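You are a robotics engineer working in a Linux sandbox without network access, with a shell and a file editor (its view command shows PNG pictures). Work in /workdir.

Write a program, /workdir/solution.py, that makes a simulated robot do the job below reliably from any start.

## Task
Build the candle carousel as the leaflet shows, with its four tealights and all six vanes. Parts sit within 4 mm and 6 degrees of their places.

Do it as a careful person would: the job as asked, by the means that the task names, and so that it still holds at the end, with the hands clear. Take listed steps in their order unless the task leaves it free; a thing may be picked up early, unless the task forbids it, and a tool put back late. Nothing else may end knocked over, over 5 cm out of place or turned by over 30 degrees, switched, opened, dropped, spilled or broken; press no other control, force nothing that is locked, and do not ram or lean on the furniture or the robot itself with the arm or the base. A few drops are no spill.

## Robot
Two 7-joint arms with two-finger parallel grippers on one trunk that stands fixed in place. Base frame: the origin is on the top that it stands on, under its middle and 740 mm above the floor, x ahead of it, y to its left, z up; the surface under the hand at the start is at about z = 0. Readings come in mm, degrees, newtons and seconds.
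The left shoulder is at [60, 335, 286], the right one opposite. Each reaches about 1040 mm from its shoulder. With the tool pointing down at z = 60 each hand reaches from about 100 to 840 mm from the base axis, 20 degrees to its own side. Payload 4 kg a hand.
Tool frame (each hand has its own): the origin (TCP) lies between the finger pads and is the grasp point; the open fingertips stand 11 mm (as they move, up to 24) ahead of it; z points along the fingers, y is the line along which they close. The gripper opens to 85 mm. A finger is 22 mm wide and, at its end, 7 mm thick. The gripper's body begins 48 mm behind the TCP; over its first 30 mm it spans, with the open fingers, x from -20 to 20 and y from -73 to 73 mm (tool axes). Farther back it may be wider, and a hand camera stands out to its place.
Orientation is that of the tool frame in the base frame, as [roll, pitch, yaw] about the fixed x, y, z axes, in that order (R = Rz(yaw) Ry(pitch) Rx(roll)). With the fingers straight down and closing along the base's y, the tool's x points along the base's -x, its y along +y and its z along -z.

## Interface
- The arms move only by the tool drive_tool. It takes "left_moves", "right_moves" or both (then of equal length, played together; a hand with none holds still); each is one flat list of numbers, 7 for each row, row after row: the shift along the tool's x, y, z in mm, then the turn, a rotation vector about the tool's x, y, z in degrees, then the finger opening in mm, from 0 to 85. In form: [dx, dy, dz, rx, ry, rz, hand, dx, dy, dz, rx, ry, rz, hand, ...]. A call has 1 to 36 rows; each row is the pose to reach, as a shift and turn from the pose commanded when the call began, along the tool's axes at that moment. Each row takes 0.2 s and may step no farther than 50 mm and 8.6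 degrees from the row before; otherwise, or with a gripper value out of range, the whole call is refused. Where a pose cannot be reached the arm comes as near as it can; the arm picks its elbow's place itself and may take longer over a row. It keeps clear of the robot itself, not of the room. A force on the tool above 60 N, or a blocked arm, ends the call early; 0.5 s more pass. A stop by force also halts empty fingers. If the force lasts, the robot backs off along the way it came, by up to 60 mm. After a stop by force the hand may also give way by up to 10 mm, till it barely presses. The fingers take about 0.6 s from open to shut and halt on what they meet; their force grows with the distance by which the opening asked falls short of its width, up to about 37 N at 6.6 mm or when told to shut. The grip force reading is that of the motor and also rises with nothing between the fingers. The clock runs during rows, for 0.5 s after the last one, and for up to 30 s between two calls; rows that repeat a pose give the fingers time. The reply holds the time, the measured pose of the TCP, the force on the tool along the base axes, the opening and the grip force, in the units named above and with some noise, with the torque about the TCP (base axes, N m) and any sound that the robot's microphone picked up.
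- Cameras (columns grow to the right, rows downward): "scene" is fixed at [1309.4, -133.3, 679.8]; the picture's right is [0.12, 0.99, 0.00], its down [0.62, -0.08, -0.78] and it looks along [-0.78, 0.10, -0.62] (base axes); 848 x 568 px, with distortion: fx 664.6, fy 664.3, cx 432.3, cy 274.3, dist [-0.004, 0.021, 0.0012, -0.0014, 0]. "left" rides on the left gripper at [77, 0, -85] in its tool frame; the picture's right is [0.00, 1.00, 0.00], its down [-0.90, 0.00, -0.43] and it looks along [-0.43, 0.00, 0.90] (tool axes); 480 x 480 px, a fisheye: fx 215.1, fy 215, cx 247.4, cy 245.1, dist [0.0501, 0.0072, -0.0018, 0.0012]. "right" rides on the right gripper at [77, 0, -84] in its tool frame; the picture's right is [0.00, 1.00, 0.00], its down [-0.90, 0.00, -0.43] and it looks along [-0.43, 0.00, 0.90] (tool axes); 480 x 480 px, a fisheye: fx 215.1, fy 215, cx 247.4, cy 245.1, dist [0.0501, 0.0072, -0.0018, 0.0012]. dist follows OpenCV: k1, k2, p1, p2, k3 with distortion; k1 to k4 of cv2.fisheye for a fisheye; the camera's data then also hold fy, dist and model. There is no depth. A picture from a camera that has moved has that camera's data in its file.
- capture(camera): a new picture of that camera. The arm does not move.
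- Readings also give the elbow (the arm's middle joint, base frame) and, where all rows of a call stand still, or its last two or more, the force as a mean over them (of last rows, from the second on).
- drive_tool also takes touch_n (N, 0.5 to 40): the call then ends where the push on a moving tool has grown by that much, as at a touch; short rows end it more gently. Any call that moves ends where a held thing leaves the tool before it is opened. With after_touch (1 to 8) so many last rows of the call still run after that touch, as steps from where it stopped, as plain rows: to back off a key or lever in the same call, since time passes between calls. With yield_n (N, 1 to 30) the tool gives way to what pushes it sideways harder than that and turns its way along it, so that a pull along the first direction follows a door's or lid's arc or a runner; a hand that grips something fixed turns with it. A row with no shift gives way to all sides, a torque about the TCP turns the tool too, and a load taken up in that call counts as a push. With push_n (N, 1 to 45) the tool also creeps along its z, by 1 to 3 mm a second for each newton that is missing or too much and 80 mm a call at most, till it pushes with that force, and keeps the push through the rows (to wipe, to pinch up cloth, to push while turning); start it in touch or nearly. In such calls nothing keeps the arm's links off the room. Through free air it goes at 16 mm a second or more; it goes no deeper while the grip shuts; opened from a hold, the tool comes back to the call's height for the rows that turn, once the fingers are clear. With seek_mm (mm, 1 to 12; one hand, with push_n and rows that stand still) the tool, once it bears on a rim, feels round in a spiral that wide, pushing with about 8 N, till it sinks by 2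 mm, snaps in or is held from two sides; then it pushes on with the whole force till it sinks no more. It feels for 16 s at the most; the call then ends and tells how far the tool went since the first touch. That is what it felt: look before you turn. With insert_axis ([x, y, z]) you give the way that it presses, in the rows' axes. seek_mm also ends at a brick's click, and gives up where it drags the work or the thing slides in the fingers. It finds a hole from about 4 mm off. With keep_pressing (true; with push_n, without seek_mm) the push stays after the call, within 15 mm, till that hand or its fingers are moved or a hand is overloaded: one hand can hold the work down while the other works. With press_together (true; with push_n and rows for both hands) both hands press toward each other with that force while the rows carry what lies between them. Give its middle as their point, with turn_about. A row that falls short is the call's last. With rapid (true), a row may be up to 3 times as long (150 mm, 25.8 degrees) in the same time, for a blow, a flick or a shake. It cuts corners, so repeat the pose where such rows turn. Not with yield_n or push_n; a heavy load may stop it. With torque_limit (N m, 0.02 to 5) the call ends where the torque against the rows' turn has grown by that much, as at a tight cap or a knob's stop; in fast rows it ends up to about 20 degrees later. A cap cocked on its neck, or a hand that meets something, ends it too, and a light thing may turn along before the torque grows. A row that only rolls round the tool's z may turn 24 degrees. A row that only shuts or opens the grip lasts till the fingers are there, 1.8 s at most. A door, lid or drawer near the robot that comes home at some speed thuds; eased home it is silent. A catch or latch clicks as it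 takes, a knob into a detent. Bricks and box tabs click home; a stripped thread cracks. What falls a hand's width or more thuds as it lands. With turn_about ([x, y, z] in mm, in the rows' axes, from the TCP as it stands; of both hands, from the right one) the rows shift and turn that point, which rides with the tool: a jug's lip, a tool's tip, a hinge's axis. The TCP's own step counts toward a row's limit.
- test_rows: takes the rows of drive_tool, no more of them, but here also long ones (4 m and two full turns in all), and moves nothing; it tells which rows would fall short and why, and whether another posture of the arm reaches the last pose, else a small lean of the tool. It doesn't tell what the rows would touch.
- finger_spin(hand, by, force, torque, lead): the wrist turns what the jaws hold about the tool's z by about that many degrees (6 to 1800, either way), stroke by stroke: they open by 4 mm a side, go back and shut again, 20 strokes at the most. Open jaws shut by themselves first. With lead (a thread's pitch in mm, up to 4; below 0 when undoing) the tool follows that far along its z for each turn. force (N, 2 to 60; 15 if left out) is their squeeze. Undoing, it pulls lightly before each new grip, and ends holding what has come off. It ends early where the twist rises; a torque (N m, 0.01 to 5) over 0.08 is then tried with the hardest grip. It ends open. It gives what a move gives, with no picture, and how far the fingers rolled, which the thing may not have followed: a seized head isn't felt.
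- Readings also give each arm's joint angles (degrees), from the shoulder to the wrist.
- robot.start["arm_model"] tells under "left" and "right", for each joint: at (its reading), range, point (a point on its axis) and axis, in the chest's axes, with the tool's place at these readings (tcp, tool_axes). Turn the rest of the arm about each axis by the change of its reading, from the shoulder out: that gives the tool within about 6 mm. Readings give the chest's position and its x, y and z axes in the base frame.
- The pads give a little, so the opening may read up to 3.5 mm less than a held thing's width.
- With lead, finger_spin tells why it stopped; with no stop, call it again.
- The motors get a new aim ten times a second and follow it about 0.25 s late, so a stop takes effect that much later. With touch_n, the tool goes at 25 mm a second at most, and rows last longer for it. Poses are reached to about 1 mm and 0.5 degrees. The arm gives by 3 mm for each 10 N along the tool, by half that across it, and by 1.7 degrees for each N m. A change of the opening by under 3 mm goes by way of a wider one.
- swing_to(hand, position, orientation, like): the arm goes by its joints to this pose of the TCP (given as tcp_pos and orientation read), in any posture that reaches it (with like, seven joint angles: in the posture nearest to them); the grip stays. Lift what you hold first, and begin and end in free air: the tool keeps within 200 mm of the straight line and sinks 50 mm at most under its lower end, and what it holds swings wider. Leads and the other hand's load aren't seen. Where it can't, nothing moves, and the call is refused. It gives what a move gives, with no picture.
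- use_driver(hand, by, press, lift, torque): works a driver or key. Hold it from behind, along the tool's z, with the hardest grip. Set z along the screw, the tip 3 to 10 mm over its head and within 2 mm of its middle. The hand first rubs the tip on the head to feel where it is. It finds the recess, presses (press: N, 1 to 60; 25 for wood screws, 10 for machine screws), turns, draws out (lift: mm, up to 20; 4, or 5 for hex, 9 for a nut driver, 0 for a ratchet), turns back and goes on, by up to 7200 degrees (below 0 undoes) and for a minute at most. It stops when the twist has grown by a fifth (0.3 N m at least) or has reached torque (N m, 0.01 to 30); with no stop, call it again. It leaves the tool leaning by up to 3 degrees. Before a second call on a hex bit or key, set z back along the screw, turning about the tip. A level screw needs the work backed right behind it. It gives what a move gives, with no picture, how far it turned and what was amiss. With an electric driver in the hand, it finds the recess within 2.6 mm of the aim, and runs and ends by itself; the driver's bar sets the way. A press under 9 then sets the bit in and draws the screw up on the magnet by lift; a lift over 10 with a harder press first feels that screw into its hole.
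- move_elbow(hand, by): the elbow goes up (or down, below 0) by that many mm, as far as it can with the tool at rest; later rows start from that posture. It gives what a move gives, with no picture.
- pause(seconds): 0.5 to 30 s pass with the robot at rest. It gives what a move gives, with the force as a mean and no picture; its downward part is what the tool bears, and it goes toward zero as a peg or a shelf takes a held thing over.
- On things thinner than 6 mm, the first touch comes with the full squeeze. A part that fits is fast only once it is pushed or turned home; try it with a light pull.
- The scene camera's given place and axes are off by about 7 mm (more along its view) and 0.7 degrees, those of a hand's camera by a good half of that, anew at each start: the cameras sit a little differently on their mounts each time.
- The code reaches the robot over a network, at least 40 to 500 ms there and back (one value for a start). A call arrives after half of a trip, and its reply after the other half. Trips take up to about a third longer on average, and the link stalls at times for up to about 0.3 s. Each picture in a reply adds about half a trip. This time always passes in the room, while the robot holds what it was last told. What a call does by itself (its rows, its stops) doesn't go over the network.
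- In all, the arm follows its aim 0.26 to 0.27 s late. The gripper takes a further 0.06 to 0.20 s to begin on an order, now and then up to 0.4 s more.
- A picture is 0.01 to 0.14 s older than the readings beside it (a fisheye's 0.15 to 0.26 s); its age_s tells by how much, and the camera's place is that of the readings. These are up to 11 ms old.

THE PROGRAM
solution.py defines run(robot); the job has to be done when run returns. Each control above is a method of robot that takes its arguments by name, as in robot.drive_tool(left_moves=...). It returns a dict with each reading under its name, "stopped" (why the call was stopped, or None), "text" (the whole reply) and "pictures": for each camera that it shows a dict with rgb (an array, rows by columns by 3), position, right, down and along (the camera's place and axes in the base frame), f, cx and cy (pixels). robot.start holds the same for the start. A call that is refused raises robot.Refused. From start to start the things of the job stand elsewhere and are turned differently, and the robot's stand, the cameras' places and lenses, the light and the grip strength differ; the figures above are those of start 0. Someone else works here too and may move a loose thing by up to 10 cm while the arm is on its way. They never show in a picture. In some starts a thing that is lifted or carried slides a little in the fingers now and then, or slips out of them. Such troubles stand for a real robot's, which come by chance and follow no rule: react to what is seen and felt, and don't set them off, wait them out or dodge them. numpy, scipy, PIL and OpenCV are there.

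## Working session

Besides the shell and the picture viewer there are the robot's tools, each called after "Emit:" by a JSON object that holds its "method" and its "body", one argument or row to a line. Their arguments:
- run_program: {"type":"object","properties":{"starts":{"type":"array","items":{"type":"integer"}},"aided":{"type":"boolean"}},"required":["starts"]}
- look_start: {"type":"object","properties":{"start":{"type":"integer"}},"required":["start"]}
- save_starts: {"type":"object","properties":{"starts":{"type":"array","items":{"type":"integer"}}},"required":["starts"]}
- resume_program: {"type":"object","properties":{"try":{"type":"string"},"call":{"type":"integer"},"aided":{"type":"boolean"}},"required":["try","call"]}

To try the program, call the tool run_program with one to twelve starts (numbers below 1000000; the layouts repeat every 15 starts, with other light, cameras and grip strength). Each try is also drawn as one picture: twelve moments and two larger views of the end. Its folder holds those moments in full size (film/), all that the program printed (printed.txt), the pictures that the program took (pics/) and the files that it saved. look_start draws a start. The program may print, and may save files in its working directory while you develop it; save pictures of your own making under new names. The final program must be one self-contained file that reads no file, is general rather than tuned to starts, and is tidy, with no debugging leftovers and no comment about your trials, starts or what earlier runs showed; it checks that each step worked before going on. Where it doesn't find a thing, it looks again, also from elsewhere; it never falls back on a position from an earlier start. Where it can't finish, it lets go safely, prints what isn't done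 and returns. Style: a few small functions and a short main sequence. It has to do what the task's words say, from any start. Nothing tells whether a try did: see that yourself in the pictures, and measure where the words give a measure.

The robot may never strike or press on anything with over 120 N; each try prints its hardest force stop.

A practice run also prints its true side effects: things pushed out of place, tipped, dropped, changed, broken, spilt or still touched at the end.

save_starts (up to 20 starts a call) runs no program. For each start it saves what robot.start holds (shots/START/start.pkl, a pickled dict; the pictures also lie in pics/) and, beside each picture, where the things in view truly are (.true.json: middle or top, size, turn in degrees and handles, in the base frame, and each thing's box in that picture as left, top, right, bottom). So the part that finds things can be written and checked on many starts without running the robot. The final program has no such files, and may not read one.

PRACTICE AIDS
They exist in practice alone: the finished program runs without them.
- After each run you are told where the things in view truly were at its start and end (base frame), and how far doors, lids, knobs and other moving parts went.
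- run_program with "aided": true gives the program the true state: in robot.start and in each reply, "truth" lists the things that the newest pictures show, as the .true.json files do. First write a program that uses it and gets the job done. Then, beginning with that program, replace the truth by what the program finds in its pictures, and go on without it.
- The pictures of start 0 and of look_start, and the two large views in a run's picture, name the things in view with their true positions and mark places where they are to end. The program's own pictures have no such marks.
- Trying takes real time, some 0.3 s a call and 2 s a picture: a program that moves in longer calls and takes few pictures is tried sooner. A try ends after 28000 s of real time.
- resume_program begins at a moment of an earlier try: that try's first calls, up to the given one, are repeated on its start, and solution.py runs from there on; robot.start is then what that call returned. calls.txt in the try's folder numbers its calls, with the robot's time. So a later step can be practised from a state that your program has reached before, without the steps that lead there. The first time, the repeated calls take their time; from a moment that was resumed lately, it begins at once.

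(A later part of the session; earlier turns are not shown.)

```bash
cd /workdir && cat src/d_arm.py
```

```text
# ------------------------------------------------------------------ arms

DOWN = pose(yaw=180, roll=180)    # fingers down, the camera looking along +x
UPPER_ARM, FOREARM, WRIST = 421, 314, 310    # the last is from the wrist to the TCP
NEAREST, FARTHEST, MOST_BEND = 268, 720, 106    # the wrist's easy range: from the shoulder, degrees


def hand_pose(x, y, z, heading, lean=0, roll=0):
    """A tool pose. With a negative lean the wrist tips over toward the camera's side."""
    return pose(x, y, z, heading, lean, roll) @ DOWN


def hand_values(T):
    return np.r_[T[:3, 3], Rotation.from_matrix((T @ DOWN)[:3, :3]).as_euler("ZYX", degrees=True)]


def viewpoint(target, heading, distance, lean=0, off_axis=0):
    """The tool pose whose camera sees the target from that far, off_axis toward the fingers."""
    angle = np.radians(25.5 + off_axis)
    back = pose(distance * np.sin(angle) - 77, 0, 85 - distance * np.cos(angle))
    return hand_pose(*target, heading, lean) @ back


class Trouble(Exception):
    """A step did not work out."""


class Arm:
    def __init__(self, robot, name, readings):
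        self.robot, self.name, self.readings = robot, name, readings
        self.side = 1 if name == "left" else -1
        self.shoulder = np.add(robot.start["arm_model"][name]["point"][1], readings["chest position"])
        self.goal, self.opening, self.mount = self.T, 85.0, np.eye(4)
        self.other, self.tried = None, []    # the grasps tried on the part in work
        self.load = self.hold = None    # the held body, posed in the tool's frame, and where it is held

    def reading(self, key):
        return self.readings[f"{self.name}_{key}"]

    @property
    def T(self):
        return pose(*self.reading("tcp_pos"), *self.reading("orientation")[::-1])

    @property
    def width(self):
        return self.reading("grip_width")

    @property
    def slipped(self):
        return self.load is not None and abs(self.width - self.hold.width) > 4

    def body(self, with_camera=True):
        return Body(gripper(round(self.width), with_camera), self.T)

    def elbow(self, T):
        """Where the elbow is with the tool at this pose: up, and a little outward."""
        line = apply(T, (0, 0, -WRIST)) - self.shoulder
        length = norm(line, axis=-1, keepdims=True)
        along = np.minimum(UPPER_ARM, (UPPER_ARM ** 2 - FOREARM ** 2 + length ** 2) / (2 * length))
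        aside = unit(np.cross((0, 0, 1), line))
        out = unit(np.cross(unit(line), aside) + 0.3 * self.side * aside)
        return self.shoulder + along * unit(line) + np.sqrt(UPPER_ARM ** 2 - along ** 2) * out

    def wrist(self, T):
        """The last three joint angles for a pose: the forearm's twist, the bend and the spin."""
        elbow = self.elbow(T)
        forearm = unit(apply(T, (0, 0, -WRIST)) - elbow)
        x, y, z = np.moveaxis((forearm[..., None] * T[..., :3, :3]).sum(-2), -1, 0)
        hinges = unit(np.cross(elbow - self.shoulder, forearm)) * unit(np.cross(forearm, T[..., :3, 2]))
        return np.degrees([np.arccos(hinges.sum(-1)), np.arccos(z), np.arctan2(-y, x)])

    def strain(self, T):
        """How far a pose lies outside of what the arm reaches at ease with its elbow up."""
        line, across = (apply(T, (0, 0, -WRIST)) - arm.shoulder for arm in (self, self.other))
        reach, (turn, bend, spin) = norm(line, axis=-1), self.wrist(T)
        return (over(reach, FARTHEST) + over(NEAREST, reach) + over(170, norm(line[..., :2], axis=-1)) / 5
                + over(320, norm(across[..., :2], axis=-1)) / 2
                + over(turn, 140) + 3 * over(bend, MOST_BEND) + over(15, bend) + over(abs(spin), 150) / 3)

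    def winding(self, poses):
        """How far the last joint would pass its stop on the way through the poses."""
        spins = np.r_[self.side * self.reading("joint angles")[6], self.wrist(poses)[2]]
        return over(abs(np.unwrap(spins, period=360)[1:]), 175).max()

    def unfold(self):
        """Brings an arm whose shoulder is turned round into the usual posture.

        The upper arm comes upright first, so that the elbow does not sweep out behind the robot.
        """
        first, second, *_ = self.reading("joint angles")
        if second < 0 and abs(first) > 110 and self.rise(over(360, self.goal[2, 3])):
            (first, second, third, *others), pivot = self.reading("joint angles"), pose(*self.shoulder)
            hinge = unit(np.cross((0, 0, 1), self.reading("elbow") - self.shoulder))
            hand = inv(pivot) @ self.T
            for like in ([first, 0, third], [wrap(first + 180), 12, wrap(third + 180)]):
                T = pivot @ twist([0, 0, 0, *(second + like[1]) * hinge]) @ hand
                angles = Rotation.from_matrix(T[:3, :3]).as_euler("xyz", degrees=True)
                self.readings.update(self.robot.swing_to(
                    hand=self.name, position=T[:3, 3].tolist(), orientation=angles.tolist(), like=like + others))
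                self.goal = self.T

    def raise_elbow(self):
        if self.reading("elbow")[2] < self.elbow(self.T)[2] - 30:
            self.readings.update(self.robot.move_elbow(hand=self.name, by=400))

    def rows(self, poses):
        """The moves through the poses; their turns run on past half a turn."""
        values = [np.zeros(7)]
        for T in poses:
            row = np.r_[untwist(inv(self.goal) @ T), self.opening]
            if norm(row[3:6] - values[-1][3:6]) > 180:
                row[3:6] -= 360 * unit(row[3:6])
            values.append(row)
        return {self.name + "_moves": np.ravel(values[1:]).tolist()}

    def reaches(self, poses):
        """Asks the robot whether it could run through the poses."""
        some = poses[np.linspace(0, len(poses) - 1, min(len(poses), 30)).round().astype(int)]
        try:
            return "fall short" not in self.robot.test_rows(**self.rows(some))["text"]
        except self.robot.Refused:
            return False

    def misses(self, T):
        error = untwist(inv(T) @ self.T)
        return norm(error[:3]) > 12 or norm(error[3:]) > 5

    def drive(self, poses, **options):
        """Runs through the poses. Returns False where it was stopped or fell short."""
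        for part in np.array_split(poses, len(poses) // 21 + 1):
            reply = self.robot.drive_tool(**self.rows(part), **options)
            self.readings.update(reply)
            if reply["stopped"]:
                way = unit(part[-1][:3, 3] - self.goal[:3, 3])
                self.goal = shifted(self.goal, way * (way @ (self.T - self.goal)[:3, 3]))
                if norm(untwist(inv(self.goal) @ self.T) * [1, 1, 1, 2, 2, 2]) > 5:
                    self.goal = self.T
            else:
                self.goal = self.T if self.misses(part[-1]) else part[-1]
            if self.slipped:
                raise Trouble(f"the {self.load.shape.name} slipped out of the fingers")
            if reply["stopped"] or self.misses(part[-1]):
                return False
        return True

    def move(self, T, step=10, **options):
        """A straight move from the commanded pose."""
        change = untwist(inv(self.goal) @ T)
        count = int(max(norm(change[:3]) / step, norm(change[3:]) / 2)) + 1
        return self.drive(self.goal @ twist(np.linspace(0 * change, change, count + 1)[1:]), **options)

    def rise(self, by, **options):
        return self.move(shifted(self.goal, (0, 0, by)), **options)

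    def aim(self, T, point=(0, 0, 0), within=0.6, tries=4):
        """Nudges the tool till a point that rides with it is where the pose T would have it.

        Each move ends a little off at random, so only part of an error is corrected.
        Returns False where it met something.
        """
        goal = T
        for _ in range(tries):
            if not self.move(goal, step=4, touch_n=4):
                return False
            error = apply(T, point) - apply(self.T, point)
            if norm(error[:2]) < within and abs(error[2]) < max(1, within):
                break
            goal = shifted(goal, error * (0.7 if norm(error) > 2.5 else 0.4))
        return True

    def grip(self, opening):
        self.opening = float(np.clip(opening, 0, 85))
        self.drive(self.goal[None])

    def look(self):
        view = View(self.robot.capture(camera=self.name)["pictures"][self.name], self.name, self.mount)
        view.grippers = [self.body(False), self.other.body()]
        return view


# ------------------------------------------------------------------ the bench

class Bench:
    """The two arms and what is known of the things on the table."""

    def __init__(self, robot):
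        readings = dict(robot.start)
        self.arms = self.left, self.right = Arm(robot, "left", readings), Arm(robot, "right", readings)
        self.left.other, self.right.other = self.right, self.left
        self.columns = [Body(COLUMN, pose(*xy)) for xy in ((0, 0), *(a.shoulder[:2] for a in self.arms))]
        self.base, self.loose, self.fitted, self.holders = None, [], [], []
        self.lost = {}    # parts to be looked for, and how far they may be from their last known places
        self.rims = np.zeros((0, 3))    # spots where the table is uneven
        self.area = None    # the sides of the polygon round the things as they were laid out

    def things(self, *ignored):
        return [b for b in [self.base, *self.loose, *self.fitted] if b and b not in ignored]

    def around(self, *ignored):
        return self.things(*ignored) + self.holders + self.columns

    def placed(self, shape):
        return [b for b in self.fitted if b.shape is shape]

    def move(self, body, T):
        """Gives a body a new pose; what rides on it goes along."""
        for rider in self.fitted if body is self.base else self.placed(VANE) if body.shape is HUB else []:
            rider.T = T @ inv(body.T) @ rider.T
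        body.T = T

    def lose(self, body, radius):
        self.loose = [b for b in self.loose if b is not body]
        self.lost[body] = radius

    def mark_area(self):
        self.area = ConvexHull(np.vstack([b.points[:, :2] for b in self.things()])).equations

    def outside(self, points):
        """How far points lie outside of the area where the parts were laid out."""
        if self.area is None:
            return np.full(points.shape[:-1], np.inf)
        return (points[..., :2] @ self.area[:, :2].T + self.area[:, 2]).max(-1)

    def unknown(self, points):
        """The height up to which other things, such as the leaflet, may stand at these points."""
        return np.clip(1.7 * (self.outside(points) - 70), MAT, 280)

    def headroom(self, points, margin):
        """For each set of points, how far it is above the things within a margin of it."""
        floor = np.full(points.shape[:-1], float(MAT))
        for body in self.things():
            radius = norm((body.points - body.middle)[:, :2], axis=1).max()
            radius += margin if body in self.loose else min(margin, 40)
            near = norm((points - body.middle)[..., :2], axis=-1) < radius
            floor[near] = np.maximum(floor[near], body.points[:, 2].max())
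        return (points[..., 2] - floor).min(-1)

    def robot_points(self, arm):
        """Points on the columns and on the other hand."""
        return np.vstack([b.points[::8] for b in [*self.columns, arm.other.body()]])

    def obstacles(self, *ignored):
        return np.vstack([b.points[::9 if b in self.columns else 4] for b in self.around(*ignored)])


def clearance(T, opening, obstacles):
    near = obstacles[norm(obstacles - apply(T, (0, 0, -100)), axis=1) < 240]
    return gripper(round(opening)).distance(apply(inv(T), near)) if len(near) else 100


def cramp(T, opening, obstacles):
    """The cost of having the hand this near to other things."""
    room = clearance(T, opening, obstacles)
    return 2 * over(20, room) + 40 * over(4, room)


def cheapest(costs, *extras):
    """The least sum, up to 1000, of a known cost and extras that are dear to work out, and its index."""
    best = (1000, np.argmin(costs))
    for i in np.argsort(costs):
        total = costs[i]
        for extra in extras:
            total += extra(i) if total < best[0] else 0
        best = min(best, (total, i))
    return best


# ------------------------------------------------------------------ travelling

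def through(rows, step):
    """Evenly spaced hand values through the given ones."""
    legs = [rows[:1]]
    for a, b in zip(rows, rows[1:]):
        count = int(np.ceil(max(norm(b[:3] - a[:3]) / step, abs(b - a)[3:].sum() / 8) - 0.01))
        legs.append(np.linspace(a, b, count + 1)[1:])
    return np.vstack(legs)


def routes(start, end, low):
    """Ways between two hand values, turning either way round: straight ones, then detours."""
    for i in itertools.count():
        goal = np.r_[end[:3], start[3] + wrap(end[3] - start[3]) + (0, 360, -360)[i % 3], end[4:]]
        shares = np.repeat([[1 / 3], [2 / 3]], 6, axis=1)
        if i >= 3:
            shares = np.sort(random.uniform(-0.3, 1.3, (2, 2)).clip(0, 1), axis=0).repeat(3, axis=1)
        rows = np.vstack([start, start + shares * (goal - start), goal])
        if i >= 3:
            rows[1:3, :2] += random.choice((0, 40, 90)) * random.normal(size=2)
            rows[1:3, 4:] *= random.choice((0, 1), (2, 1))
            rows[1:3, 4:] += random.choice((0, 0, 15)) * random.normal(size=2)
        if low:
            rows[1:3, 2] = min(start[2], goal[2])
        yield through(rows, 35)


def lifted(bench, arm, rows, outline):
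    """The way lifted over what stands near it, up first and down last."""
    points = apply(hand_pose(*rows.T), outline)
    room = np.minimum(bench.headroom(points, 45 if arm.load else 80),
                      (points[..., 2] - bench.unknown(points)).min(1))
    needs = rows[:, 2] + over(18, room)
    heights = np.minimum(np.maximum.accumulate(needs), np.maximum.accumulate(needs[::-1])[::-1])
    return through(np.vstack([rows[0], np.c_[rows[:, :2], heights, rows[:, 3:]]]), 35 if arm.load else 48)


def strain_above(bench, arm, T):
    """The arm's strain where it comes in to a pose over what stands near that."""
    lift = over(18, bench.headroom(apply(T, gripper(60).outline), 80))
    return arm.strain(shifted(T, np.multiply.outer(lift, (0, 0, 1))))


def hazard(bench, places):
    """How bad a fall from these places would be: from high up, into the carousel or off the table."""
    inward = np.clip(190 - norm((places - bench.base.middle)[:, :2], axis=1), 0, 80)
    return (places[:, 2] / 150 * (1 + inward / 40) + np.clip(bench.outside(places) + 20, 0, 80) / 25).sum()


def plan_way(bench, arm, T):
    """Poses that lead the hand to above T: short, easy on the arm and safe for its load."""
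    second = apply(arm.load.T, arm.load.shape.outline) if arm.load else gripper(round(arm.opening)).outline
    outline = np.vstack([arm.body().shape.outline, second])
    robot = cKDTree(bench.robot_points(arm))

    def rated(rows):
        poses = hand_pose(*lifted(bench, arm, rows, outline).T)
        crowd = over(45, robot.query(apply(poses, outline[::3]), distance_upper_bound=45)[0].min(1))
        stress = arm.strain(poses) + crowd
        unease = stress.max() - max(stress[0], arm.strain(T)) + 3 * arm.winding(poses)
        length = len(poses) + (hazard(bench, apply(poses, arm.load.middle)) if arm.load else 0)
        return length + 3 * over(unease, 0) + 0.2 * stress.sum(), unease, poses

    options, ways = routes(hand_values(arm.goal), hand_values(T), bool(arm.load)), []
    for count, tests, bearable in ((90 if arm.load else 3, 1, 3), (60, 3, 3), (150, 12, np.inf)):
        ways = sorted([*ways, *map(rated, itertools.islice(options, count))], key=lambda way: way[0])
        for _, unease, poses in ways[:tests]:
            if unease > bearable:
                break
            if arm.reaches(np.r_[poses, T[None]]):
                return poses
            note("way refused")  #D
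            del ways[0]
    raise Trouble(f"the {arm.name} hand finds no way")


def travel(bench, arm, T):
    """Goes to the pose over all that stands on the way, and feels its way down at the end."""
    arm.unfold()
    arm.raise_elbow()
    poses = plan_way(bench, arm, T)
    ease = untwist(inv(poses[-1]) @ poses[-2:][0])
    poses = np.r_[poses[1:-1], poses[-1] @ twist(np.outer((0.25, 0.05, 0), ease))]
    for part in np.array_split(poses, len(poses) // 21 + 1):
        if not arm.drive(part):
            raise Trouble(f"the {arm.name} hand was held up on its way")
        arm.raise_elbow()
    if arm.goal[2, 3] > T[2, 3] + 1 and not arm.move(T, touch_n=5):
        arm.rise(20)
        raise Trouble(f"the {arm.name} hand met something on its way down")


def retire(bench, arm):
    """Takes the hand up and aside, out of the other's way."""
    T = hand_pose(500, 290 * arm.side, 330, 70 * arm.side)
    if arm.misses(T):
        travel(bench, arm, T)
```

```bash
cd /workdir && cat src/e_work.py src/z_debug.py
```

```text
# ------------------------------------------------------------------ finding things

LAID_OUT = {TEALIGHT: pose(z=MAT), POST: pose(z=MAT), SPINDLE: pose(z=MAT + 2),
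            BRIDGE: pose(z=MAT + 12), HUB: pose(z=MAT), VANE: pose(z=MAT + 2.8, pitch=3)}
RESTS = {    # pitch and roll of the ways in which a part comes to lie
    TEALIGHT: [(0, 0), (90, 0), (180, 0)], POST: [(0, 0), (90, 0), (75, 0)], SPINDLE: [(31, 0), (45, 0), (104, 0)],
    BRIDGE: [(0, 0), (0, 90)], HUB: [(0, 0), (90, 0), (133, 0)],
    VANE: [(0, -28), (4, 155), (-5, 115), (0, 88), (-5, -65), (-5, -92)],
}
NEARBY = 35    # how far a part may be from where it was just seen or put
COUNTS = {HUB: 1, BRIDGE: 1, SPINDLE: 1, POST: 2, TEALIGHT: 4, VANE: 6}


def rests(shape):
    """The poses of a part that lies at a height between the table's and a mat's."""
    poses = [pose(pitch=pitch, roll=roll) for pitch, roll in RESTS[shape]]
    return [shifted(T, (0, 0, MAT / 2 - apply(T, shape.points)[:, 2].min())) for T in poses]


def lookouts(bench, arm, point, close=False):
    """Goes round a point and yields views of it, each from another side."""
    point = np.array([*point[:2], 18])
    lean, distance = grid((20, 5, 35, -10), range(190 if close else 300, 400, 40)).T
    arm.opening = 85
    for heading in bearing(arm.shoulder - point) + np.array([-45, 0, 45, 90, 135, -135, -90]):
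        poses = viewpoint(point, heading, distance, lean, -14)
        points = apply(poses, gripper(85).outline)
        floor = np.clip(bench.unknown(points), 0 if close else 190, 230)
        easy = arm.strain(poses) + strain_above(bench, arm, poses) < 5
        for T in poses[easy & (bench.headroom(points, 30) > 25) & (points[..., 2] > floor).all(1)]:
            if clearance(T, 85, bench.robot_points(arm)) > 40:
                try:
                    travel(bench, arm, T)
                    yield arm.look()
                except Trouble as trouble:
                    print(trouble)
                break


def in_threes(views):
    """The latest three views, each time that there is another; or the few that there are."""
    seen = []
    for view in views:
        seen.append(view)
        if len(seen) >= 3:
            yield seen[-3:]
    if 0 < len(seen) < 3:
        yield seen


def find_base(bench, arm, point, radius):
    for view in lookouts(bench, arm, point):
        for base in find([view], BASE, [pose()], point, radius, bench.loose, least=0.62):
            note("base", [view], [base])  #D
            return base
    raise Trouble("the base is not to be seen")


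def calibrate(bench, arm):
    """Finds how the camera really sits on the hand, from views of the base all round."""
    views, seen, base = [], [], bench.base
    for turn, distance, lean in ((20, 220, 20), (110, 250, 0), (200, 210, 25), (285, 240, -10)):
        options = grid(span(30, 10), span(30, 5))
        poses = viewpoint(base.middle, arm.side * turn + options[:, 0], distance, lean + options[:, 1])
        costs = 5 * arm.strain(poses) + abs(options).sum(1) + 3 * over(110, poses[:, 2, 3])
        T = poses[costs.argmin()]
        travel(bench, arm, T)
        views.append(arm.look())
        seen.append(track(views[-1:], Body(BASE, base.T, (6, 6, 3, 0, 0, 2))).T[:3, 3])
    A = np.vstack([np.c_[np.eye(3), -view.T[:3, :3]] for view in views] + [3 * np.eye(6)[2:3]])
    guess = np.linalg.lstsq(A, np.r_[np.concatenate(seen), 0], rcond=None)[0]
    for view in views:
        view.T = view.T @ pose(*guess[3:])
    body = Body(BASE, pose(*guess[:2], 0, bearing(base.T[:3, 0])), (3, 3, 0.2, 0.05, 0.05, 3))
    rest = refine(views, [body], camera_give=(3, 3, 3, 0.5, 0.5, 0.5), reaches=(3, 2.5, 2, 1.5, 1.2, 1.2))
    note("calibrate " + ppose(pose(*guess[3:]) @ rest[arm.name]), views, [body])  #D
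    if body.support > 0.8:
        arm.mount, base.T = arm.mount @ pose(*guess[3:]) @ rest[arm.name], body.T
    return body.support > 0.8


def rims(views, point):
    """Spots of the table round a point where all views show an edge, as at the rim of a mat."""
    spots = grid(span(300, 4), span(300, 4), [MAT / 2]) + [*point, 0]
    edges = [norm(view.at(view.grain(1.8), view.project(spots)), axis=1) for view in views]
    return spots[np.min(edges, axis=0) > 0.4]


def scan(bench, arm, shapes, point):
    """Looks round a point, from several sides, for the parts of these shapes as laid out."""
    missing = {shape: COUNTS[shape] for shape in shapes}
    for views in itertools.islice(in_threes(lookouts(bench, arm, point)), 2):
        bench.rims = np.vstack([bench.rims, rims(views, point)])
        for shape in filter(missing.get, shapes):
            found = find(views, shape, [LAID_OUT[shape]], point, 260, bench.around(), missing[shape], 0.64)
            note("scan", views, found, bench.things())  #D
            bench.loose += sorted(found, key=lambda b: norm(b.middle - arm.shoulder))
            bench.holders += [Body(HOLDERS[shape], pose(*b.T[:2, 3], 0, bearing(b.T[:3, 0])))
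                              for b in found if shape in HOLDERS]
            missing[shape] -= len(found)
        if not any(missing.values()):
            return
    bench.lost.update({Body(shape, pose(*point)): 260 for shape in shapes for _ in range(missing[shape])})


def survey(bench):
    """Finds the base, calibrates both hand cameras on it and finds the parts."""
    retire(bench, bench.right)
    bench.base = find_base(bench, bench.left, (480, 0), 220)
    bench.mark_area()
    for arm, shapes, side in ((bench.left, (HUB, BRIDGE, SPINDLE, POST), (250, 220)),
                              (bench.right, (TEALIGHT, VANE), (700, -220))):
        for _ in range(3):
            if calibrate(bench, arm):
                break
            bench.base = find_base(bench, arm, bench.base.middle, 150)
        else:
            raise Trouble(f"the {arm.name} camera cannot be calibrated")
        scan(bench, arm, shapes, side)
        bench.mark_area()


def locate(bench, arm, part, radius, close):
    """The best candidates for a part that lies in any way round its last known place."""
    for views in itertools.islice(in_threes(lookouts(bench, arm, part.middle, close)), 2):
        found = find(views, part.shape, [LAID_OUT[part.shape], *rests(part.shape)], part.middle, radius,
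                     bench.around(part), *((1, 0.6) if close else (2, 0.5)), up=2, rock=3)
        note("locate", views, found, bench.things(part))  #D
        yield from found


def seek(bench, part):
    """Looks for a lost part from afar if need be, and then from close by while keeping clear of it."""
    arm, radius = bench.left if part.middle[1] > 0 else bench.right, bench.lost[part]
    bench.lost[part] = min(radius + 100, 400)
    retire(bench, arm.other)
    for hint in locate(bench, arm, part, radius, close=False) if radius > NEARBY else [part]:
        bench.loose.append(hint)
        found = next(locate(bench, arm, hint, NEARBY, close=True), None)
        bench.loose.remove(hint)
        if found:
            del bench.lost[part]
            bench.loose.append(found)
            return



# ---- practice hooks
import pickle, time, base64
np.set_printoptions(suppress=True, precision=2, linewidth=200)
_S = {'n': 0, 'truth': None, 't0': time.time(), 't': 0, 'calls': 0}
_DROPS = [{}]  # DROPS
_LOG, _print, _SAID = open('log.txt', 'w'), print, []
def print(*a):
    line = ' '.join(map(str, a)); _LOG.write(line + '\n'); _LOG.flush()
    if not line.startswith(('  ', '##')): _SAID.append('[c%d] %s' % (_S['calls'], line))
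for _k, _s in HOLDERS.items(): _s.name = 'h_' + _k.name
_SHAPES = {s.name: s for s in (BASE, POST, TEALIGHT, SPINDLE, BRIDGE, HUB, VANE, COLUMN, *HOLDERS.values())}
def ppose(T): return '(%.1f %.1f %.1f | %.1f %.1f %.1f)' % (*T[:3, 3], *Rotation.from_matrix(T[:3, :3]).as_euler('ZYX', degrees=True))
def _true(b):
    c = apply(b.T, (b.shape.points.min(0) + b.shape.points.max(0)) / 2)
    same = [t for t in _S['truth'] or [] if t['name'].endswith(b.shape.name)]
    if not same: return ''
    t = min(same, key=lambda t: norm(np.array(t['centre']) - c))
    return ' TRUE d%s y%d t%d' % ((np.array(t['centre']) - c).round(1), t['yaw'], t['tilt'])
def note(text, views=None, bodies=(), others=(), before=None):
    line = '## %s' % text
    if views:
        _S['n'] += 1
        line += ' [n%d]' % _S['n']
        def lens(v):
            d = dict(v.lens); d['rgb'] = cv2.imencode('.png', np.asarray(d['rgb'], np.uint8))[1]; return d
        pickle.dump({'text': text, 'before': before, 'views': [(lens(v), v.hand, v.T, [(g.shape.args, g.T) for g in v.grippers]) for v in views],
                     'bodies': [(b.shape.name, b.T, b.give, b.frame) for b in bodies], 'others': [(b.shape.name, b.T) for b in others], 'truth': _S['truth']}, open('n%03d.pkl' % _S['n'], 'wb'))
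    for b in bodies:
        line += ' | %s %s s%.2f' % (b.shape.name, ppose(b.T), b.support) + (_true(b) if views else '')
    if text == 'locate': line += ' UNKNOWN ' + ' '.join('%s%s y%d t%d' % (t['name'][9:], np.array(t['centre']), t['yaw'], t['tilt']) for t in _unknown())
    if before is not None: line += ' was ' + ppose(before)
    print(line)
_gripper = gripper
def gripper(*a):
    s = _gripper(*a); s.args = a
    return s
class _Spy:
    def __init__(s, robot):
        s.robot, s.start, s.Refused = robot, dict(robot.start), robot.Refused
        if _RESUME: s.start.setdefault('arm_model', _RESUME['arm_model'])
        _S['arm_model'] = s.start['arm_model']
    def __getattr__(s, name):
        def call(**kw):
            _S['calls'] += 1
            dropped = False
            if name == 'drive_tool' and _S.get('drop') and 'touch_n' not in kw:
                h = 'left' if 'left_moves' in kw else 'right'; arm = getattr(_S['bench'], h); m = np.reshape(kw[h + '_moves'], (-1, 7))
                if arm.load and len(m) > 7 and _RNG.random() < .7:
                    m = m[:_RNG.integers(2, len(m) + 1)].copy(); m[-2:, 6] = min(85, arm.hold.width + 14)
                    m = np.vstack([m] + [m[-1]] * 6); m[-3:, 6] = 0
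                    kw, dropped, _S['drop'] = {h + '_moves': m.ravel().tolist()}, True, False
                    print('## DROP', arm.load.shape.name, 'at', ppose(arm.goal @ twist(m[-1, :6]) @ arm.load.T))
            r = getattr(s.robot, name)(**kw)
            if dropped: r['stopped'] = 'dropped'
            if r.get('truth'): _S['truth'] = r['truth']
            _S['t'] = r.get('t', _S['t'])
            if name == 'drive_tool':
                h = 'left' if 'left_moves' in kw else 'right'; m = kw[h + '_moves']
                extra = {k: v for k, v in r.items() if not k.startswith(('left', 'right', 'chest', 'stopped in row')) and k not in ('t', 'text', 'stopped', 'truth', 'pictures')}
                stop = (r['stopped'] or '').replace('the force on the tool changed by as much as was asked', 'TOUCH').replace("; the commanded pose now lies on the row's line, as far along as the tool got", '').replace(' (%s hand)' % h, '').replace('stopped in ', '')
                print('  c%d t%.0f/%.0f %s n%d d%s p%s o%s F%s w%.1f j%s e%d %s %s %s' % (_S['calls'], r['t'], time.time() - _S['t0'], h[0], len(m) // 7, np.round(m[-7:-4], 1), np.array(r[h + '_tcp_pos']), hand_values(pose(0, 0, 0, *r[h + '_orientation'][::-1]))[3:].round(1), np.array(r[h + '_contact_force']), r[h + '_grip_width'], ','.join('%d' % a for a in r[h + '_joint angles']), r[h + '_elbow'][2], ','.join('%s=%s' % (k, np.round(v, 2)) for k, v in kw.items() if 'moves' not in k), stop, extra or ''))
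            if name == 'test_rows' and 'short' in r['text']: print('  TEST', r['text'][-190:])
            if name == 'swing_to': print('  SWING', r['t'], r[kw['hand'] + '_joint angles'], r[kw['hand'] + '_tcp_pos'], r['stopped'])
            if name == 'move_elbow': print('  ELBOW', kw, r[kw['hand'] + '_elbow'])
            return r
        return call
def _dump(o):
    if isinstance(o, Body): return ('Body', id(o), {k: _dump(v) for k, v in vars(o).items()})
    if isinstance(o, Shape): return ('Shape', o.name)
    if isinstance(o, list): return [_dump(v) for v in o]
    if isinstance(o, dict): return {k: _dump(v) for k, v in o.items()}
    return o
def _load(o, memo):
    if isinstance(o, tuple) and len(o) and isinstance(o[0], str) and o[0] == 'Body':
        if o[1] not in memo:
            b = memo[o[1]] = Body(BASE, np.eye(4)); vars(b).update({k: _load(v, memo) for k, v in o[2].items()})
        return memo[o[1]]
    if isinstance(o, tuple) and len(o) and isinstance(o[0], str) and o[0] == 'Shape': return _SHAPES[o[1]]
    if isinstance(o, list): return [_load(v, memo) for v in o]
    if isinstance(o, dict): return {k: _load(v, memo) for k, v in o.items()}
    return o
def checkpoint(bench):
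    bench.left.robot.pause(seconds=0.5)
    state = {'calls': _S['calls'], 'n': _S['n'], 'arm_model': _S['arm_model'],
             'bench': _dump({k: v for k, v in vars(bench).items() if k not in ('arms', 'left', 'right')}),
             'arms': [{k: v for k, v in vars(a).items() if k not in ('robot', 'readings', 'other', 'hold')} for a in (bench.left, bench.right)]}
    pickle.dump(state, open('ck%04d.pkl' % _S['calls'], 'wb'))
    print('## CHECKPOINT call %d: %s' % (_S['calls'], ' '.join(b.shape.name for b in bench.fitted)))
_survey = survey
def survey(bench):
    if not _RESUME:
        _survey(bench)
        return checkpoint(bench)
    vars(bench).update(_load(_RESUME['bench'], {}))
    for a, d in zip((bench.left, bench.right), _RESUME['arms']): vars(a).update(d)
    _S['calls'], _S['n'] = _RESUME['calls'], _RESUME['n']
_install = install
_RNG = np.random.default_rng()
_DROPS = _DROPS[_RNG.integers(len(_DROPS))]
def _unknown():
    return [t for t in _S['truth'] or [] if all(norm(b.middle - t['centre']) > 9 for b in _S['bench'].things())]
def install(bench, step):
    _S['bench'], _S['drop'] = bench, _RNG.random() < _DROPS.get(step.shape.name, 0)
    try:
        _install(bench, step)
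    except Trouble as trouble:
        if not _DROPS or step.shape not in (TEALIGHT, VANE): raise
        print('SKIPPED', trouble); COUNTS[step.shape] -= 1; bench.lost.clear()
        bench.loose = [b for b in bench.loose if b.shape is not step.shape or abs(b.T - LAID_OUT[b.shape])[2].max() < 1]
    checkpoint(bench)
_seek = seek
def seek(bench, part):
    t0 = time.process_time(); _seek(bench, part); print('## seek cpu %.0f' % (time.process_time() - t0))
    true = [t for t in _unknown() if t['name'].endswith(part.shape.name)]
    if _DROPS and bench.lost.get(part, 0) > 200 and true:
        if true[0]['centre'][2] < -20: raise Trouble('on the floor')
        print('ASSISTED', part.shape.name)
        arm = bench.left if true[0]['centre'][1] > 0 else bench.right
        retire(bench, arm.other)
        for found in locate(bench, arm, Body(part.shape, shifted(part.T, true[0]['centre'] - part.middle)), 45, True):
            del bench.lost[part]; bench.loose.append(found); break
_run = run
def run(robot):
    try:
        _run(_Spy(robot))
    except Exception:
        import traceback; print(traceback.format_exc()[-900:])
    _print('; '.join(_SAID)[-700:], '| sim %.0f real %.0f' % (_S['t'], time.time() - _S['t0']))
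```

```bash
cd /workdir && cat src/f_grasp.py
```

```text
# ------------------------------------------------------------------ grasping

# Where a part is held: the middle of the contact, the width there and the gap of each open finger.
# The fingers close along y, after that is rolled about x and turned about z by one of the headings.
# A hold with leans suits the fitting, if the fingers stay above its floor.
Hold = collections.namedtuple("Hold", "point width gap headings leans floor roll", defaults=((), 0, 0))
ROUND, SLIGHT, STEEP = range(0, 360, 15), range(-30, 15, 5), range(-75, 35, 5)
HOLDS = {    # the better ones first
    TEALIGHT: [Hold((0, 0, 12), 38, 8, ROUND, SLIGHT, 6.5), Hold((0, 0, 4), 38, 8, ROUND)],
    POST: [Hold((0, 0, z), 14, 10, ROUND, STEEP if z > 50 else (), z - 16) for z in (114, 70, 20)],
    SPINDLE: [Hold((0, 0, 150), 6, 12, ROUND, SLIGHT, 131), Hold((0, 0, 92), 14, 9, ROUND, STEEP[:10], 72)],
    BRIDGE: [Hold((x, 0, 6), width, 10, (0, 180), leans, 0, roll) for x in (0, 30, -30, 58, -58)
             for width, leans, roll in ((22, SLIGHT, 0), (12, (), 90))],
    HUB: [Hold((0, 0, 12), 60, 9, ROUND[2::4], SLIGHT, 5), Hold((0, 0, 36), 16, 8, ROUND)],
    VANE: [Hold((11, 0, 19), 7, 5, (0,), SLIGHT, 13.5), Hold((20, 0, 18), 12, 5, (0, 180), roll=90),
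           Hold((62, 0, 18), 2.4, 6, (0, 180), roll=115), Hold((0, 0, 8), 7, 5, (0, 180)),
           Hold((22, 0, 18), 7, 5, (0, 180)), Hold((82, 0, 18), 36, 5, (0, 180), roll=25)],
}


def opened(hold):
    return hold.width + 2 * hold.gap


def room_below(T, hold, level):
    """How far the fingertips may pass the origin of each tool pose before they reach a level."""
    corner = 11 * abs(T[:, 2, 0]) + (opened(hold) / 2 + 8) * abs(T[:, 2, 1])
    return (T[:, 2, 3] - level - corner) / np.maximum(-T[:, 2, 2], 0.05)


def grasps(arm, part, hold, fitting):
    """The tool poses, in the part's frame, that take it by this hold as it lies, and their costs."""
    heading, lean = grid(hold.headings, hold.leans if fitting else range(-180, 180, 5)).T
    G = pose(*hold.point, heading, 0, hold.roll) @ pose(pitch=lean) @ DOWN
    surface = part.points[:, 2].min()
    sink = np.minimum(room_below(part.T @ G, hold, surface + 1.5), 19)
    if fitting:
        sink = np.minimum(sink, room_below(G, hold, hold.floor))
    G = G @ pose(z=sink - fingertip(hold.width))
    T = part.T @ G
    good = (T[:, 2, 2] < -0.5) & (abs(T[:, 2, 1]) < 0.55) & (sink > -3)
    G, T, sink, lean = G[good], T[good], sink[good], lean[good]
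    points = apply(T, gripper(opened(hold)).outline)
    costs = (4 * arm.strain(T) + 2 * arm.strain(T @ pose(z=-60)) + 5 * over(4, sink)
             + 0.5 * (180 - tilt(T)) + 0.5 * fitting * abs(lean) + 60 * abs(T[:, 2, 1])
             + 200 * over(surface, points[..., 2].min(1)))
    for change in (T - old for old in arm.tried):
        costs += (norm(change[:, :3, 3], axis=1) < 60) * (25 + 50 * (norm(change[:, :3, :3], axis=(1, 2)) < 0.7))
    return G, costs + random.uniform(0, 4, len(costs))


def standoff(bench, T, hold):
    """The pose back along the tool from which the open hand looks at the part, with nothing above."""
    poses = T @ pose(z=-np.arange(30, 260, 10))
    free = bench.headroom(apply(poses, gripper(opened(hold)).outline), 15) > 24
    return poses[free.argmax() if free.any() else -1]


def best_grasp(bench, arm, part, fitting, afterwards):
    """The cheapest grasp, counting the cost of what comes afterwards: cost, hold and tool pose."""
    holds = [(hold._replace(gap=gap), 12 * min(rank, 3) * fitting + 40 * (gap == 3))
             for rank, hold in enumerate(HOLDS[part.shape]) if hold.leans or not fitting for gap in (hold.gap, 3)]
    options = [(hold, G, cost + extra) for hold, extra in holds for G, cost in zip(*grasps(arm, part, hold, fitting))]
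    obstacles = bench.obstacles(part, *(b for b in bench.holders if norm((b.T - part.T)[:2, 3]) < 5))

    def room(i):
        hold, G, _ = options[i]
        if clearance(G, opened(hold), part.shape.points) < 1.5:
            return np.inf
        return cramp(part.T @ G, opened(hold), obstacles)

    def way_in(i):
        hold, G, _ = options[i]
        T = part.T @ G
        above, points = standoff(bench, T, hold), apply(T, gripper(opened(hold)).outline)
        line = shifted(T, np.linspace((0, 0, 0), (above - T)[:3, 3], 4)[1:])
        return (max(cramp(P, opened(hold), obstacles) for P in line) / 2 + 4 * strain_above(bench, arm, above)
                + 0.3 * over(bench.unknown(points), points[:, 2] + MAT).max())

    if not options:
        return np.inf, None, None
    cost, i = cheapest([cost for _, _, cost in options], room, way_in, lambda i: afterwards(*options[i][:2]))
    return cost, *options[i][:2]


def approach(bench, arm, part, hold, G):
    if norm((arm.other.T[:3, 3] - part.middle)[:2]) < 200:
        retire(bench, arm.other)
    arm.opening = opened(hold)
    travel(bench, arm, standoff(bench, part.T @ G, hold))


def pick(bench, arm, part, hold, G):
    """Looks at the part from the standoff and takes it up."""
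    views, above = [arm.look()], arm.goal
    seen = track(views, resting(part.shape, part.T), bench.things(part))
    note("pre-grasp", views, [seen], bench.things(part), part.T)  #D
    if seen.support < 0.5:
        bench.lose(part, 130)
        raise Trouble(f"the {part.shape.name} is not where it was")
    bench.lose(part, NEARBY)
    above, part.T = seen.T @ inv(part.T) @ above, seen.T
    if not (arm.aim(above @ pose(z=12), within=2) and arm.aim(part.T @ G, within=0.9)):
        if norm((arm.T - part.T @ G)[:3, 3]) > 6:
            arm.move(above)
            raise Trouble(f"the fingers met something beside the {part.shape.name}")
        arm.move(arm.T @ pose(z=-1.5))
    held = inv(arm.T) @ part.T
    held[1, 3] -= apply(held, hold.point)[1]
    arm.grip(0)
    if abs(arm.width - hold.width) > 3.5:
        arm.grip(opened(hold))
        arm.move(above)
        raise Trouble(f"the fingers missed the {part.shape.name}")
    del bench.lost[part]
    arm.load, arm.hold = Body(part.shape, held), hold
    arm.rise(30, step=6)
    if norm((part.middle - bench.base.middle)[:2]) < 170:
        arm.move(shifted(above, (0, 0, 30)), touch_n=5)


def release(arm, way=(0, 0, 1)):
    """Opens the fingers and draws back the given way. Returns the part as it was left."""
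    part, arm.load = Body(arm.load.shape, arm.T @ arm.load.T), None
    arm.grip(opened(arm.hold))
    below = part.points[:, 2].max() - arm.body().points[:, 2].min()
    arm.move(shifted(arm.goal, np.multiply(way, below + 30)), step=8)
    return part


def laying(shape, hold, G):
    """The hand's pose at the origin that leaves a held part most nearly upright, and its cost."""
    lean, roll = grid(span(65, 5), span(65, 5)).T
    T = hand_pose(0, 0, 0, 0, lean, roll)
    P = T @ inv(G)
    hand, part = apply(T, gripper(opened(hold)).outline), apply(P, shape.outline)
    level = np.minimum(hand[..., 2].min(1) - 2, part[..., 2].min(1))
    fall = part[..., 2].min(1) - level
    standing = (apply(P, shape.middle)[:, 2] - level) * (tilt(P) > 5)
    costs = 0.4 * tilt(P) + standing + 2 * fall + 0.2 * (180 - tilt(T)) + 5 * over(115, tilt(T))
    best = costs.argmin()
    return costs[best], shifted(T[best], (*-apply(P[best], shape.middle)[:2], -level[best]))


def set_down(bench, arm):
    """Lays the held part on a free spot, as nearly upright as the arm can turn it."""
    _, T = laying(arm.load.shape, arm.hold, inv(arm.load.T))
    spots = grid(span(400, 20), span(400, 20), [0]) + bench.base.T[:3, 3]
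    spots = spots[bench.outside(spots) < 0]
    room = cKDTree(np.vstack([bench.rims, *(b.points for b in bench.around())])[:, :2]).query(spots[:, :2])[0]
    spot, heading = grid(np.argsort(-room)[:60], range(0, 360, 15)).astype(int).T
    poses, obstacles = pose(*spots[spot].T, heading) @ T, bench.obstacles()
    costs = 3 * (room.max() - room[spot]) + 4 * arm.strain(poses) + 3 * strain_above(bench, arm, poses)
    T = poses[cheapest(costs, lambda i: cramp(poses[i], opened(arm.hold), obstacles))[1]]
    travel(bench, arm, shifted(T, (0, 0, 30)))
    arm.rise(-30, step=3, touch_n=2.5)
    bench.lose(release(arm, unit(np.array([0, 0, 0.5]) - T[:3, 2])), NEARBY)


# ------------------------------------------------------------------ fitting

GIVES = {    # how far a fitted part may have moved since it was last seen
    BASE: (2, 2, 0, 0, 0, 1.5), TEALIGHT: (1, 1, 1, 2, 2, 0), POST: (0, 0, 0, 1, 1, 0),
    SPINDLE: (0, 0, 0, 2, 2, 0), BRIDGE: (2, 2, 1.5, 1, 1, 1), HUB: (2, 2, 1.5, 1.5, 1.5, 6),
    VANE: (1, 1, 1.5, 1.5, 2, 2),
}
IN_HAND = (3, 0.4, 3, 0.3, 3, 0.3)    # how far a held part may have slid, along and about the tool's axes
CAMERA_PLAY = (0.4, 0.4, 0.4, 0.05, 0.05, 0.05)

# A stage of a fitting: its anchor gives the frame of the seats, found by looking at the targets.
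# The part enters `depth` above its seat; it waits `aside` while the cameras look.
Stage = collections.namedtuple("Stage", "anchor targets depth press aside", defaults=(0, pose()))
Step = collections.namedtuple("Step", "shape hand seats stages")


def on_base(bench):
    return bench.base.T


def on_posts(bench):
    a, b = (apply(post.T, (0, 0, 140)) for post in bench.placed(POST))
    return pose(*(a + b)[:2] / 2, 148, bearing(b - a))


def on_rod(bench):
    return pose(*apply(bench.placed(SPINDLE)[0].T, (0, 0, 170))[:2], 170, bearing(on_posts(bench)[:3, 0]))


def on_spindle(bench):
    return shifted(on_rod(bench), (0, 0, 2))


def on_hub(bench):
    return bench.placed(HUB)[0].T


STEPS = [
    Step(TEALIGHT, "right", pose(*np.repeat(RINGS, 24, axis=0).T, 20, np.tile(ROUND, 4)), [Stage(on_base, (), 5)]),
    Step(POST, "left", pose(np.repeat((-SPAN, SPAN), 24), 0, 19.5, np.tile(ROUND, 2)), [Stage(on_base, (), 15, 15)]),
    Step(SPINDLE, "left", pose(z=22, yaw=ROUND), [Stage(on_base, (), 20)]),
    Step(BRIDGE, "left", pose(yaw=(0, 180)),
         [Stage(on_rod, (POST, SPINDLE), 22, aside=pose(y=40)), Stage(on_posts, (POST,), 15, 15, pose(yaw=22))]),
    Step(HUB, "left", pose(yaw=ROUND), [Stage(on_spindle, (SPINDLE, BRIDGE), 20, 15, pose(z=22))]),
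    Step(VANE, "right", pose(yaw=range(0, 360, 60)) @ pose(SLOT, 0, 8), [Stage(on_hub, (HUB,), 14, 6)]),
]


def free_seats(bench, step):
    """The seats still empty; of the hub's slots those that keep it best balanced."""
    places = (step.stages[-1].anchor(bench) @ step.seats)[:, :3, 3]
    taken = np.zeros(len(places), bool)
    for body in bench.placed(step.shape):
        taken |= norm(places - body.T[:3, 3], axis=1) < 10
    seats = step.seats[~taken]
    if step.shape is VANE:
        lopsided = norm(seats[:, :2, 3] + step.seats[taken, :2, 3].sum(0), axis=1)
        return seats[lopsided < lopsided.min() + 1]
    return seats


def best_seat(bench, arm, step, hold, G):
    """The cost of fitting the part with this grasp, and the seat where that is least."""
    seats, obstacles = free_seats(bench, step), bench.obstacles()
    T = step.stages[-1].anchor(bench) @ seats @ G
    costs = (4 * arm.strain(T) + 3 * arm.strain(shifted(T, (0, 0, 70)))
             + 0.2 * view_cost(bearing(-T[:, :3, 0]), stand_for(arm.other)))
    cost, i = cheapest(costs, lambda i: cramp(shifted(T[i], (0, 0, 8)), opened(hold), obstacles))
    return cost, seats[i]


def stand_for(arm):
    """The direction from the base in which a hand likes to watch."""
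    return 95 if arm.side > 0 else -50


def view_cost(heading, azimuth):
    """A second camera adds most when it looks at the working hand from ahead and aside."""
    return over(abs(abs(wrap(azimuth - heading)) - 70), 25)


def watch(bench, arm, height, work, part):
    """Parks the idle hand beside the base, to see that height while the other hand works at a pose."""
    azimuth, lean, distance = grid(stand_for(arm) + span(50, 5), range(-25, 0, 5), (275, 305, 335)).T
    poses = viewpoint((*bench.base.middle[:2], height), azimuth + 180, distance, lean, 38 + lean)
    points = apply(poses, gripper(85).outline)
    in_line = over(22, abs(wrap(azimuth - bearing(bench.base.T[:3, 0]), 180))) * (height < 190)
    costs = (0.5 * abs(azimuth - stand_for(arm)) + view_cost(hand_values(work)[3], azimuth) + 3 * in_line
             + 10 * arm.strain(poses) + over(lean, -25) + 0.3 * over(distance, 275)
             + 2 * over(30, bench.headroom(points, 30)) + over(bench.unknown(points), points[..., 2]).max(1)
             + 2 * over(230, norm((poses[:, :3, 3] - part.middle)[:, :2], axis=1))
             + 20 * (norm(poses[:, :3, 3] - arm.goal[:3, 3], axis=1) > 10))
    worker = apply(shifted(work, [(0, 0, 0), (0, 0, 50), (0, 0, 100)]), gripper(70).outline).reshape(-1, 3)
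    T = poses[cheapest(costs, lambda i: 3 * over(45, clearance(poses[i], 85, worker)))[1]]
    arm.opening = 85
    if arm.misses(T):
        travel(bench, arm, T)


def follow(bench, views, shapes, others=()):
    """Updates the poses of the base and of the fitted parts of these shapes."""
    known = [bench.base, *(b for b in bench.fitted if b.shape in shapes)]
    for body in known:
        seen = track(views, Body(body.shape, body.T, GIVES[body.shape]), [*others, *bench.things(body)])
        if body is bench.base and seen.support < 0.45:
            seen, *_ = find(views, BASE, [pose()], body.middle, 130, others) + [seen]
        bench.move(body, seen.T)
    return known


def sight(bench, arm, targets):
    """Looks with both cameras at the held part, the base and the targets, and updates their poses."""
    views, load = [arm.look(), arm.other.look()], arm.load
    part = Body(load.shape, arm.T @ load.T, IN_HAND, arm.T @ pose(*apply(load.T, arm.hold.point)))
    known = follow(bench, views, targets, [part])
    seen = [Body(body.shape, body.T, GIVES[body.shape]) for body in known]
    track(views, part, bench.things())
    refine(views, [part, *seen], bench.things(*known), CAMERA_PLAY)
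    note("sight", views, [part, *seen], bench.things(*known), arm.T @ load.T)  #D
    for body, fit in zip(known, seen):
        bench.move(body, fit.T)
    load.T = inv(arm.T) @ part.T


def lower(arm, T, force, beyond):
    """Goes down from over the pose T till it meets something. Returns how far above T it is."""
    arm.rise(T[2, 3] - beyond - arm.goal[2, 3], step=1.5, touch_n=force)
    return arm.T[2, 3] - T[2, 3]


def peck(arm, home, stage, scatter):
    """Lowers the part into its seat; where it meets the rim, tries again a little to the side."""
    tip = arm.load.T[:3, 3]
    for miss in (0, scatter, 1.5 * scatter):
        aside = miss * toward(random.uniform(0, 360))
        if not arm.aim(shifted(home, aside + (0, 0, stage.depth + 2.5)), tip, 0.5, 5):
            note("touched in aim")  #D
            return False
        short = lower(arm, home, 2.5, 3)
        note("short %.1f, off %s" % (short, (apply(arm.T, tip) - apply(home, tip)).round(1)))  #D
        if short < stage.depth / 2 and stage.press:
            short = lower(arm, home, stage.press, 10)
            note("pressed short %.1f" % short)  #D
        if short < min(3.5, stage.depth / 2):
            return True
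        arm.rise(over(stage.depth + 3, short))
    return False


def insert(bench, arm, stage, seat, waiting):
    """Sets the held part into its seat, going by what both cameras show just before."""
    def tool(aside=pose(), up=0):
        return shifted(stage.anchor(bench) @ seat @ aside @ inv(arm.load.T), (0, 0, up))

    for scatter in (0.5, 0.7, 1, 1.3):
        hover = tool(stage.aside, stage.depth + 10)
        if not waiting:
            travel(bench, arm, hover)
        elif not arm.move(hover, touch_n=4):
            arm.rise(10)
        sight(bench, arm, stage.targets)
        waiting = norm((tool(stage.aside, stage.depth + 10) - hover)[:3, 3]) < 30
        if waiting and arm.move(tool(up=stage.depth + 10), touch_n=4):
            if peck(arm, tool(), stage, scatter):
                return
            arm.rise(8)
    raise Trouble(f"the {arm.load.shape.name} does not go in")


def accept(bench, views, step, part, slack=1):
    """Counts a part as fitted if the views show it in a seat. Returns it as it is seen otherwise."""
    give = GIVES[part.shape]
    seen = track(views, Body(part.shape, part.T, np.maximum(give, (1, 1, 1, 0, 0, 0))), bench.things())
    note("released", views, [seen], bench.things(), part.T)  #D
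    place = min(step.stages[-1].anchor(bench) @ step.seats, key=lambda T: norm((T - seen.T)[:3, 3]))
    error = max(norm((seen.T - place)[:3, 3]) / 4.5, tilt(seen.T) / (6 if part.shape is TEALIGHT else 12))
    if seen.support < 0.45 or error > slack:
        return seen
    bench.fitted.append(seen if any(give[:3]) else Body(part.shape, place))


def inspect(bench, parts, slack):
    """Looks at some fitted parts from three sides; those out of their seats count as loose or lost."""
    retire(bench, bench.right)
    views = list(itertools.islice(lookouts(bench, bench.left, bench.base.middle, close=True), 3))
    follow(bench, views, {POST, SPINDLE, HUB} - {part.shape for part in parts})
    note("inspect", views, [b for b in bench.things() if b not in parts and b not in bench.loose])  #D
    for part in parts:
        bench.fitted.remove(part)
        astray = accept(bench, views, next(step for step in STEPS if step.shape is part.shape), part, slack)
        if astray:
            print(f"a {part.shape.name} does not sit right")
            if astray.support > 0.6:
                bench.loose.append(astray)
            else:
                bench.lose(astray, 160)


def fit(bench, arm, step, part, hold, G):
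    """Takes a part to its seat, lets go and checks that it sits."""
    _, seat = best_seat(bench, arm, step, hold, G)
    place = step.stages[-1].anchor(bench) @ seat
    approach(bench, arm, part, hold, G)
    watch(bench, arm.other, apply(place, step.shape.middle)[2], place @ G, part)
    pick(bench, arm, part, hold, G)
    for i, stage in enumerate(step.stages):
        insert(bench, arm, stage, seat, waiting=i > 0)
    part = release(arm)
    if accept(bench, [arm.look(), arm.other.look()], step, part):
        print("second look")  #D
        bench.fitted.append(part)
        inspect(bench, [part], 1.3)


def handle(bench, step, part):
    """Fits the part with the hand that suits, or else turns it so that it can be fitted next."""
    arm, plans = getattr(bench, step.hand), []
    for extra, hand, fitting in ((0, arm, True), (120, arm.other, True), (150, arm, False), (200, arm.other, False)):
        if plans and min(plan[0] for plan in plans) < extra:
            break
        cost, hold, G = best_grasp(bench, hand, part, fitting, lambda hold, G: (
            best_seat(bench, hand, step, hold, G) if fitting else laying(part.shape, hold, G))[0])
        note("plan %s %s %s cost %.0f %s" % (part.shape.name, hand.name, fitting, cost, hold and (hold.point, hand_values(G).round(), hand_values(part.T @ G).round())))  #D
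        plans.append((cost + extra, hand, fitting, hold, G))
    cost, hand, fitting, hold, G = min(plans, key=lambda plan: plan[0])
    if cost > 900:
        raise Trouble(f"the {part.shape.name} lies where the hands cannot take it")
    hand.tried.append(part.T @ G)
    if fitting:
        return fit(bench, hand, step, part, hold, G)
    retire(bench, hand.other)
    approach(bench, hand, part, hold, G)
    pick(bench, hand, part, hold, G @ pose(z=3))    # deep enough to feel the table under a flat part
    set_down(bench, hand)


def unload(bench):
    """Puts down what a hand still holds; what has slipped out of it counts as lost."""
    for arm in bench.arms:
        if arm.slipped and arm.width > 3:
            arm.hold = arm.hold._replace(width=arm.width)
        if arm.slipped:
            bench.lose(Body(arm.load.shape, arm.T @ arm.load.T), 160)
            arm.load = None
        if arm.load:
            retire(bench, arm.other)
            set_down(bench, arm)


def install(bench, step):
    """Fits one more part of a step, starting afresh after each trouble."""
    count = len(bench.fitted)
    bench.left.tried, bench.right.tried = [], []
    for _ in range(12):
        try:
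            unload(bench)
            for part in list(bench.lost):
                seek(bench, part)
            parts = [b for b in bench.loose if b.shape is step.shape]
            if not parts:
                raise Trouble(f"a {step.shape.name} is not to be found")
            handle(bench, step, parts[-1])
        except (Trouble, bench.left.robot.Refused) as trouble:
            print(trouble)
        if len(bench.fitted) > count:
            return
    raise Trouble(f"a {step.shape.name} could not be fitted")


def unfinished(bench):
    return [step for step in STEPS if len(bench.placed(step.shape)) < COUNTS[step.shape]]


def assemble(bench):
    """Fits the parts in the leaflet's order, and again those that a last look finds out of place."""
    for _ in range(3):
        while unfinished(bench):
            install(bench, unfinished(bench)[0])
        inspect(bench, bench.placed(TEALIGHT) + bench.placed(VANE), 2.5)
        if not unfinished(bench):
            return


def run(robot):
    bench = Bench(robot)
    try:
        survey(bench)
        assemble(bench)
    except (Trouble, robot.Refused) as trouble:
        print(trouble)
    for arm in bench.arms:
        with contextlib.suppress(Trouble, robot.Refused):
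            unload(bench)
            retire(bench, arm)
    for step in unfinished(bench):
        print(f"Not done: {COUNTS[step.shape] - len(bench.placed(step.shape))} x {step.shape.name} not fitted")
```

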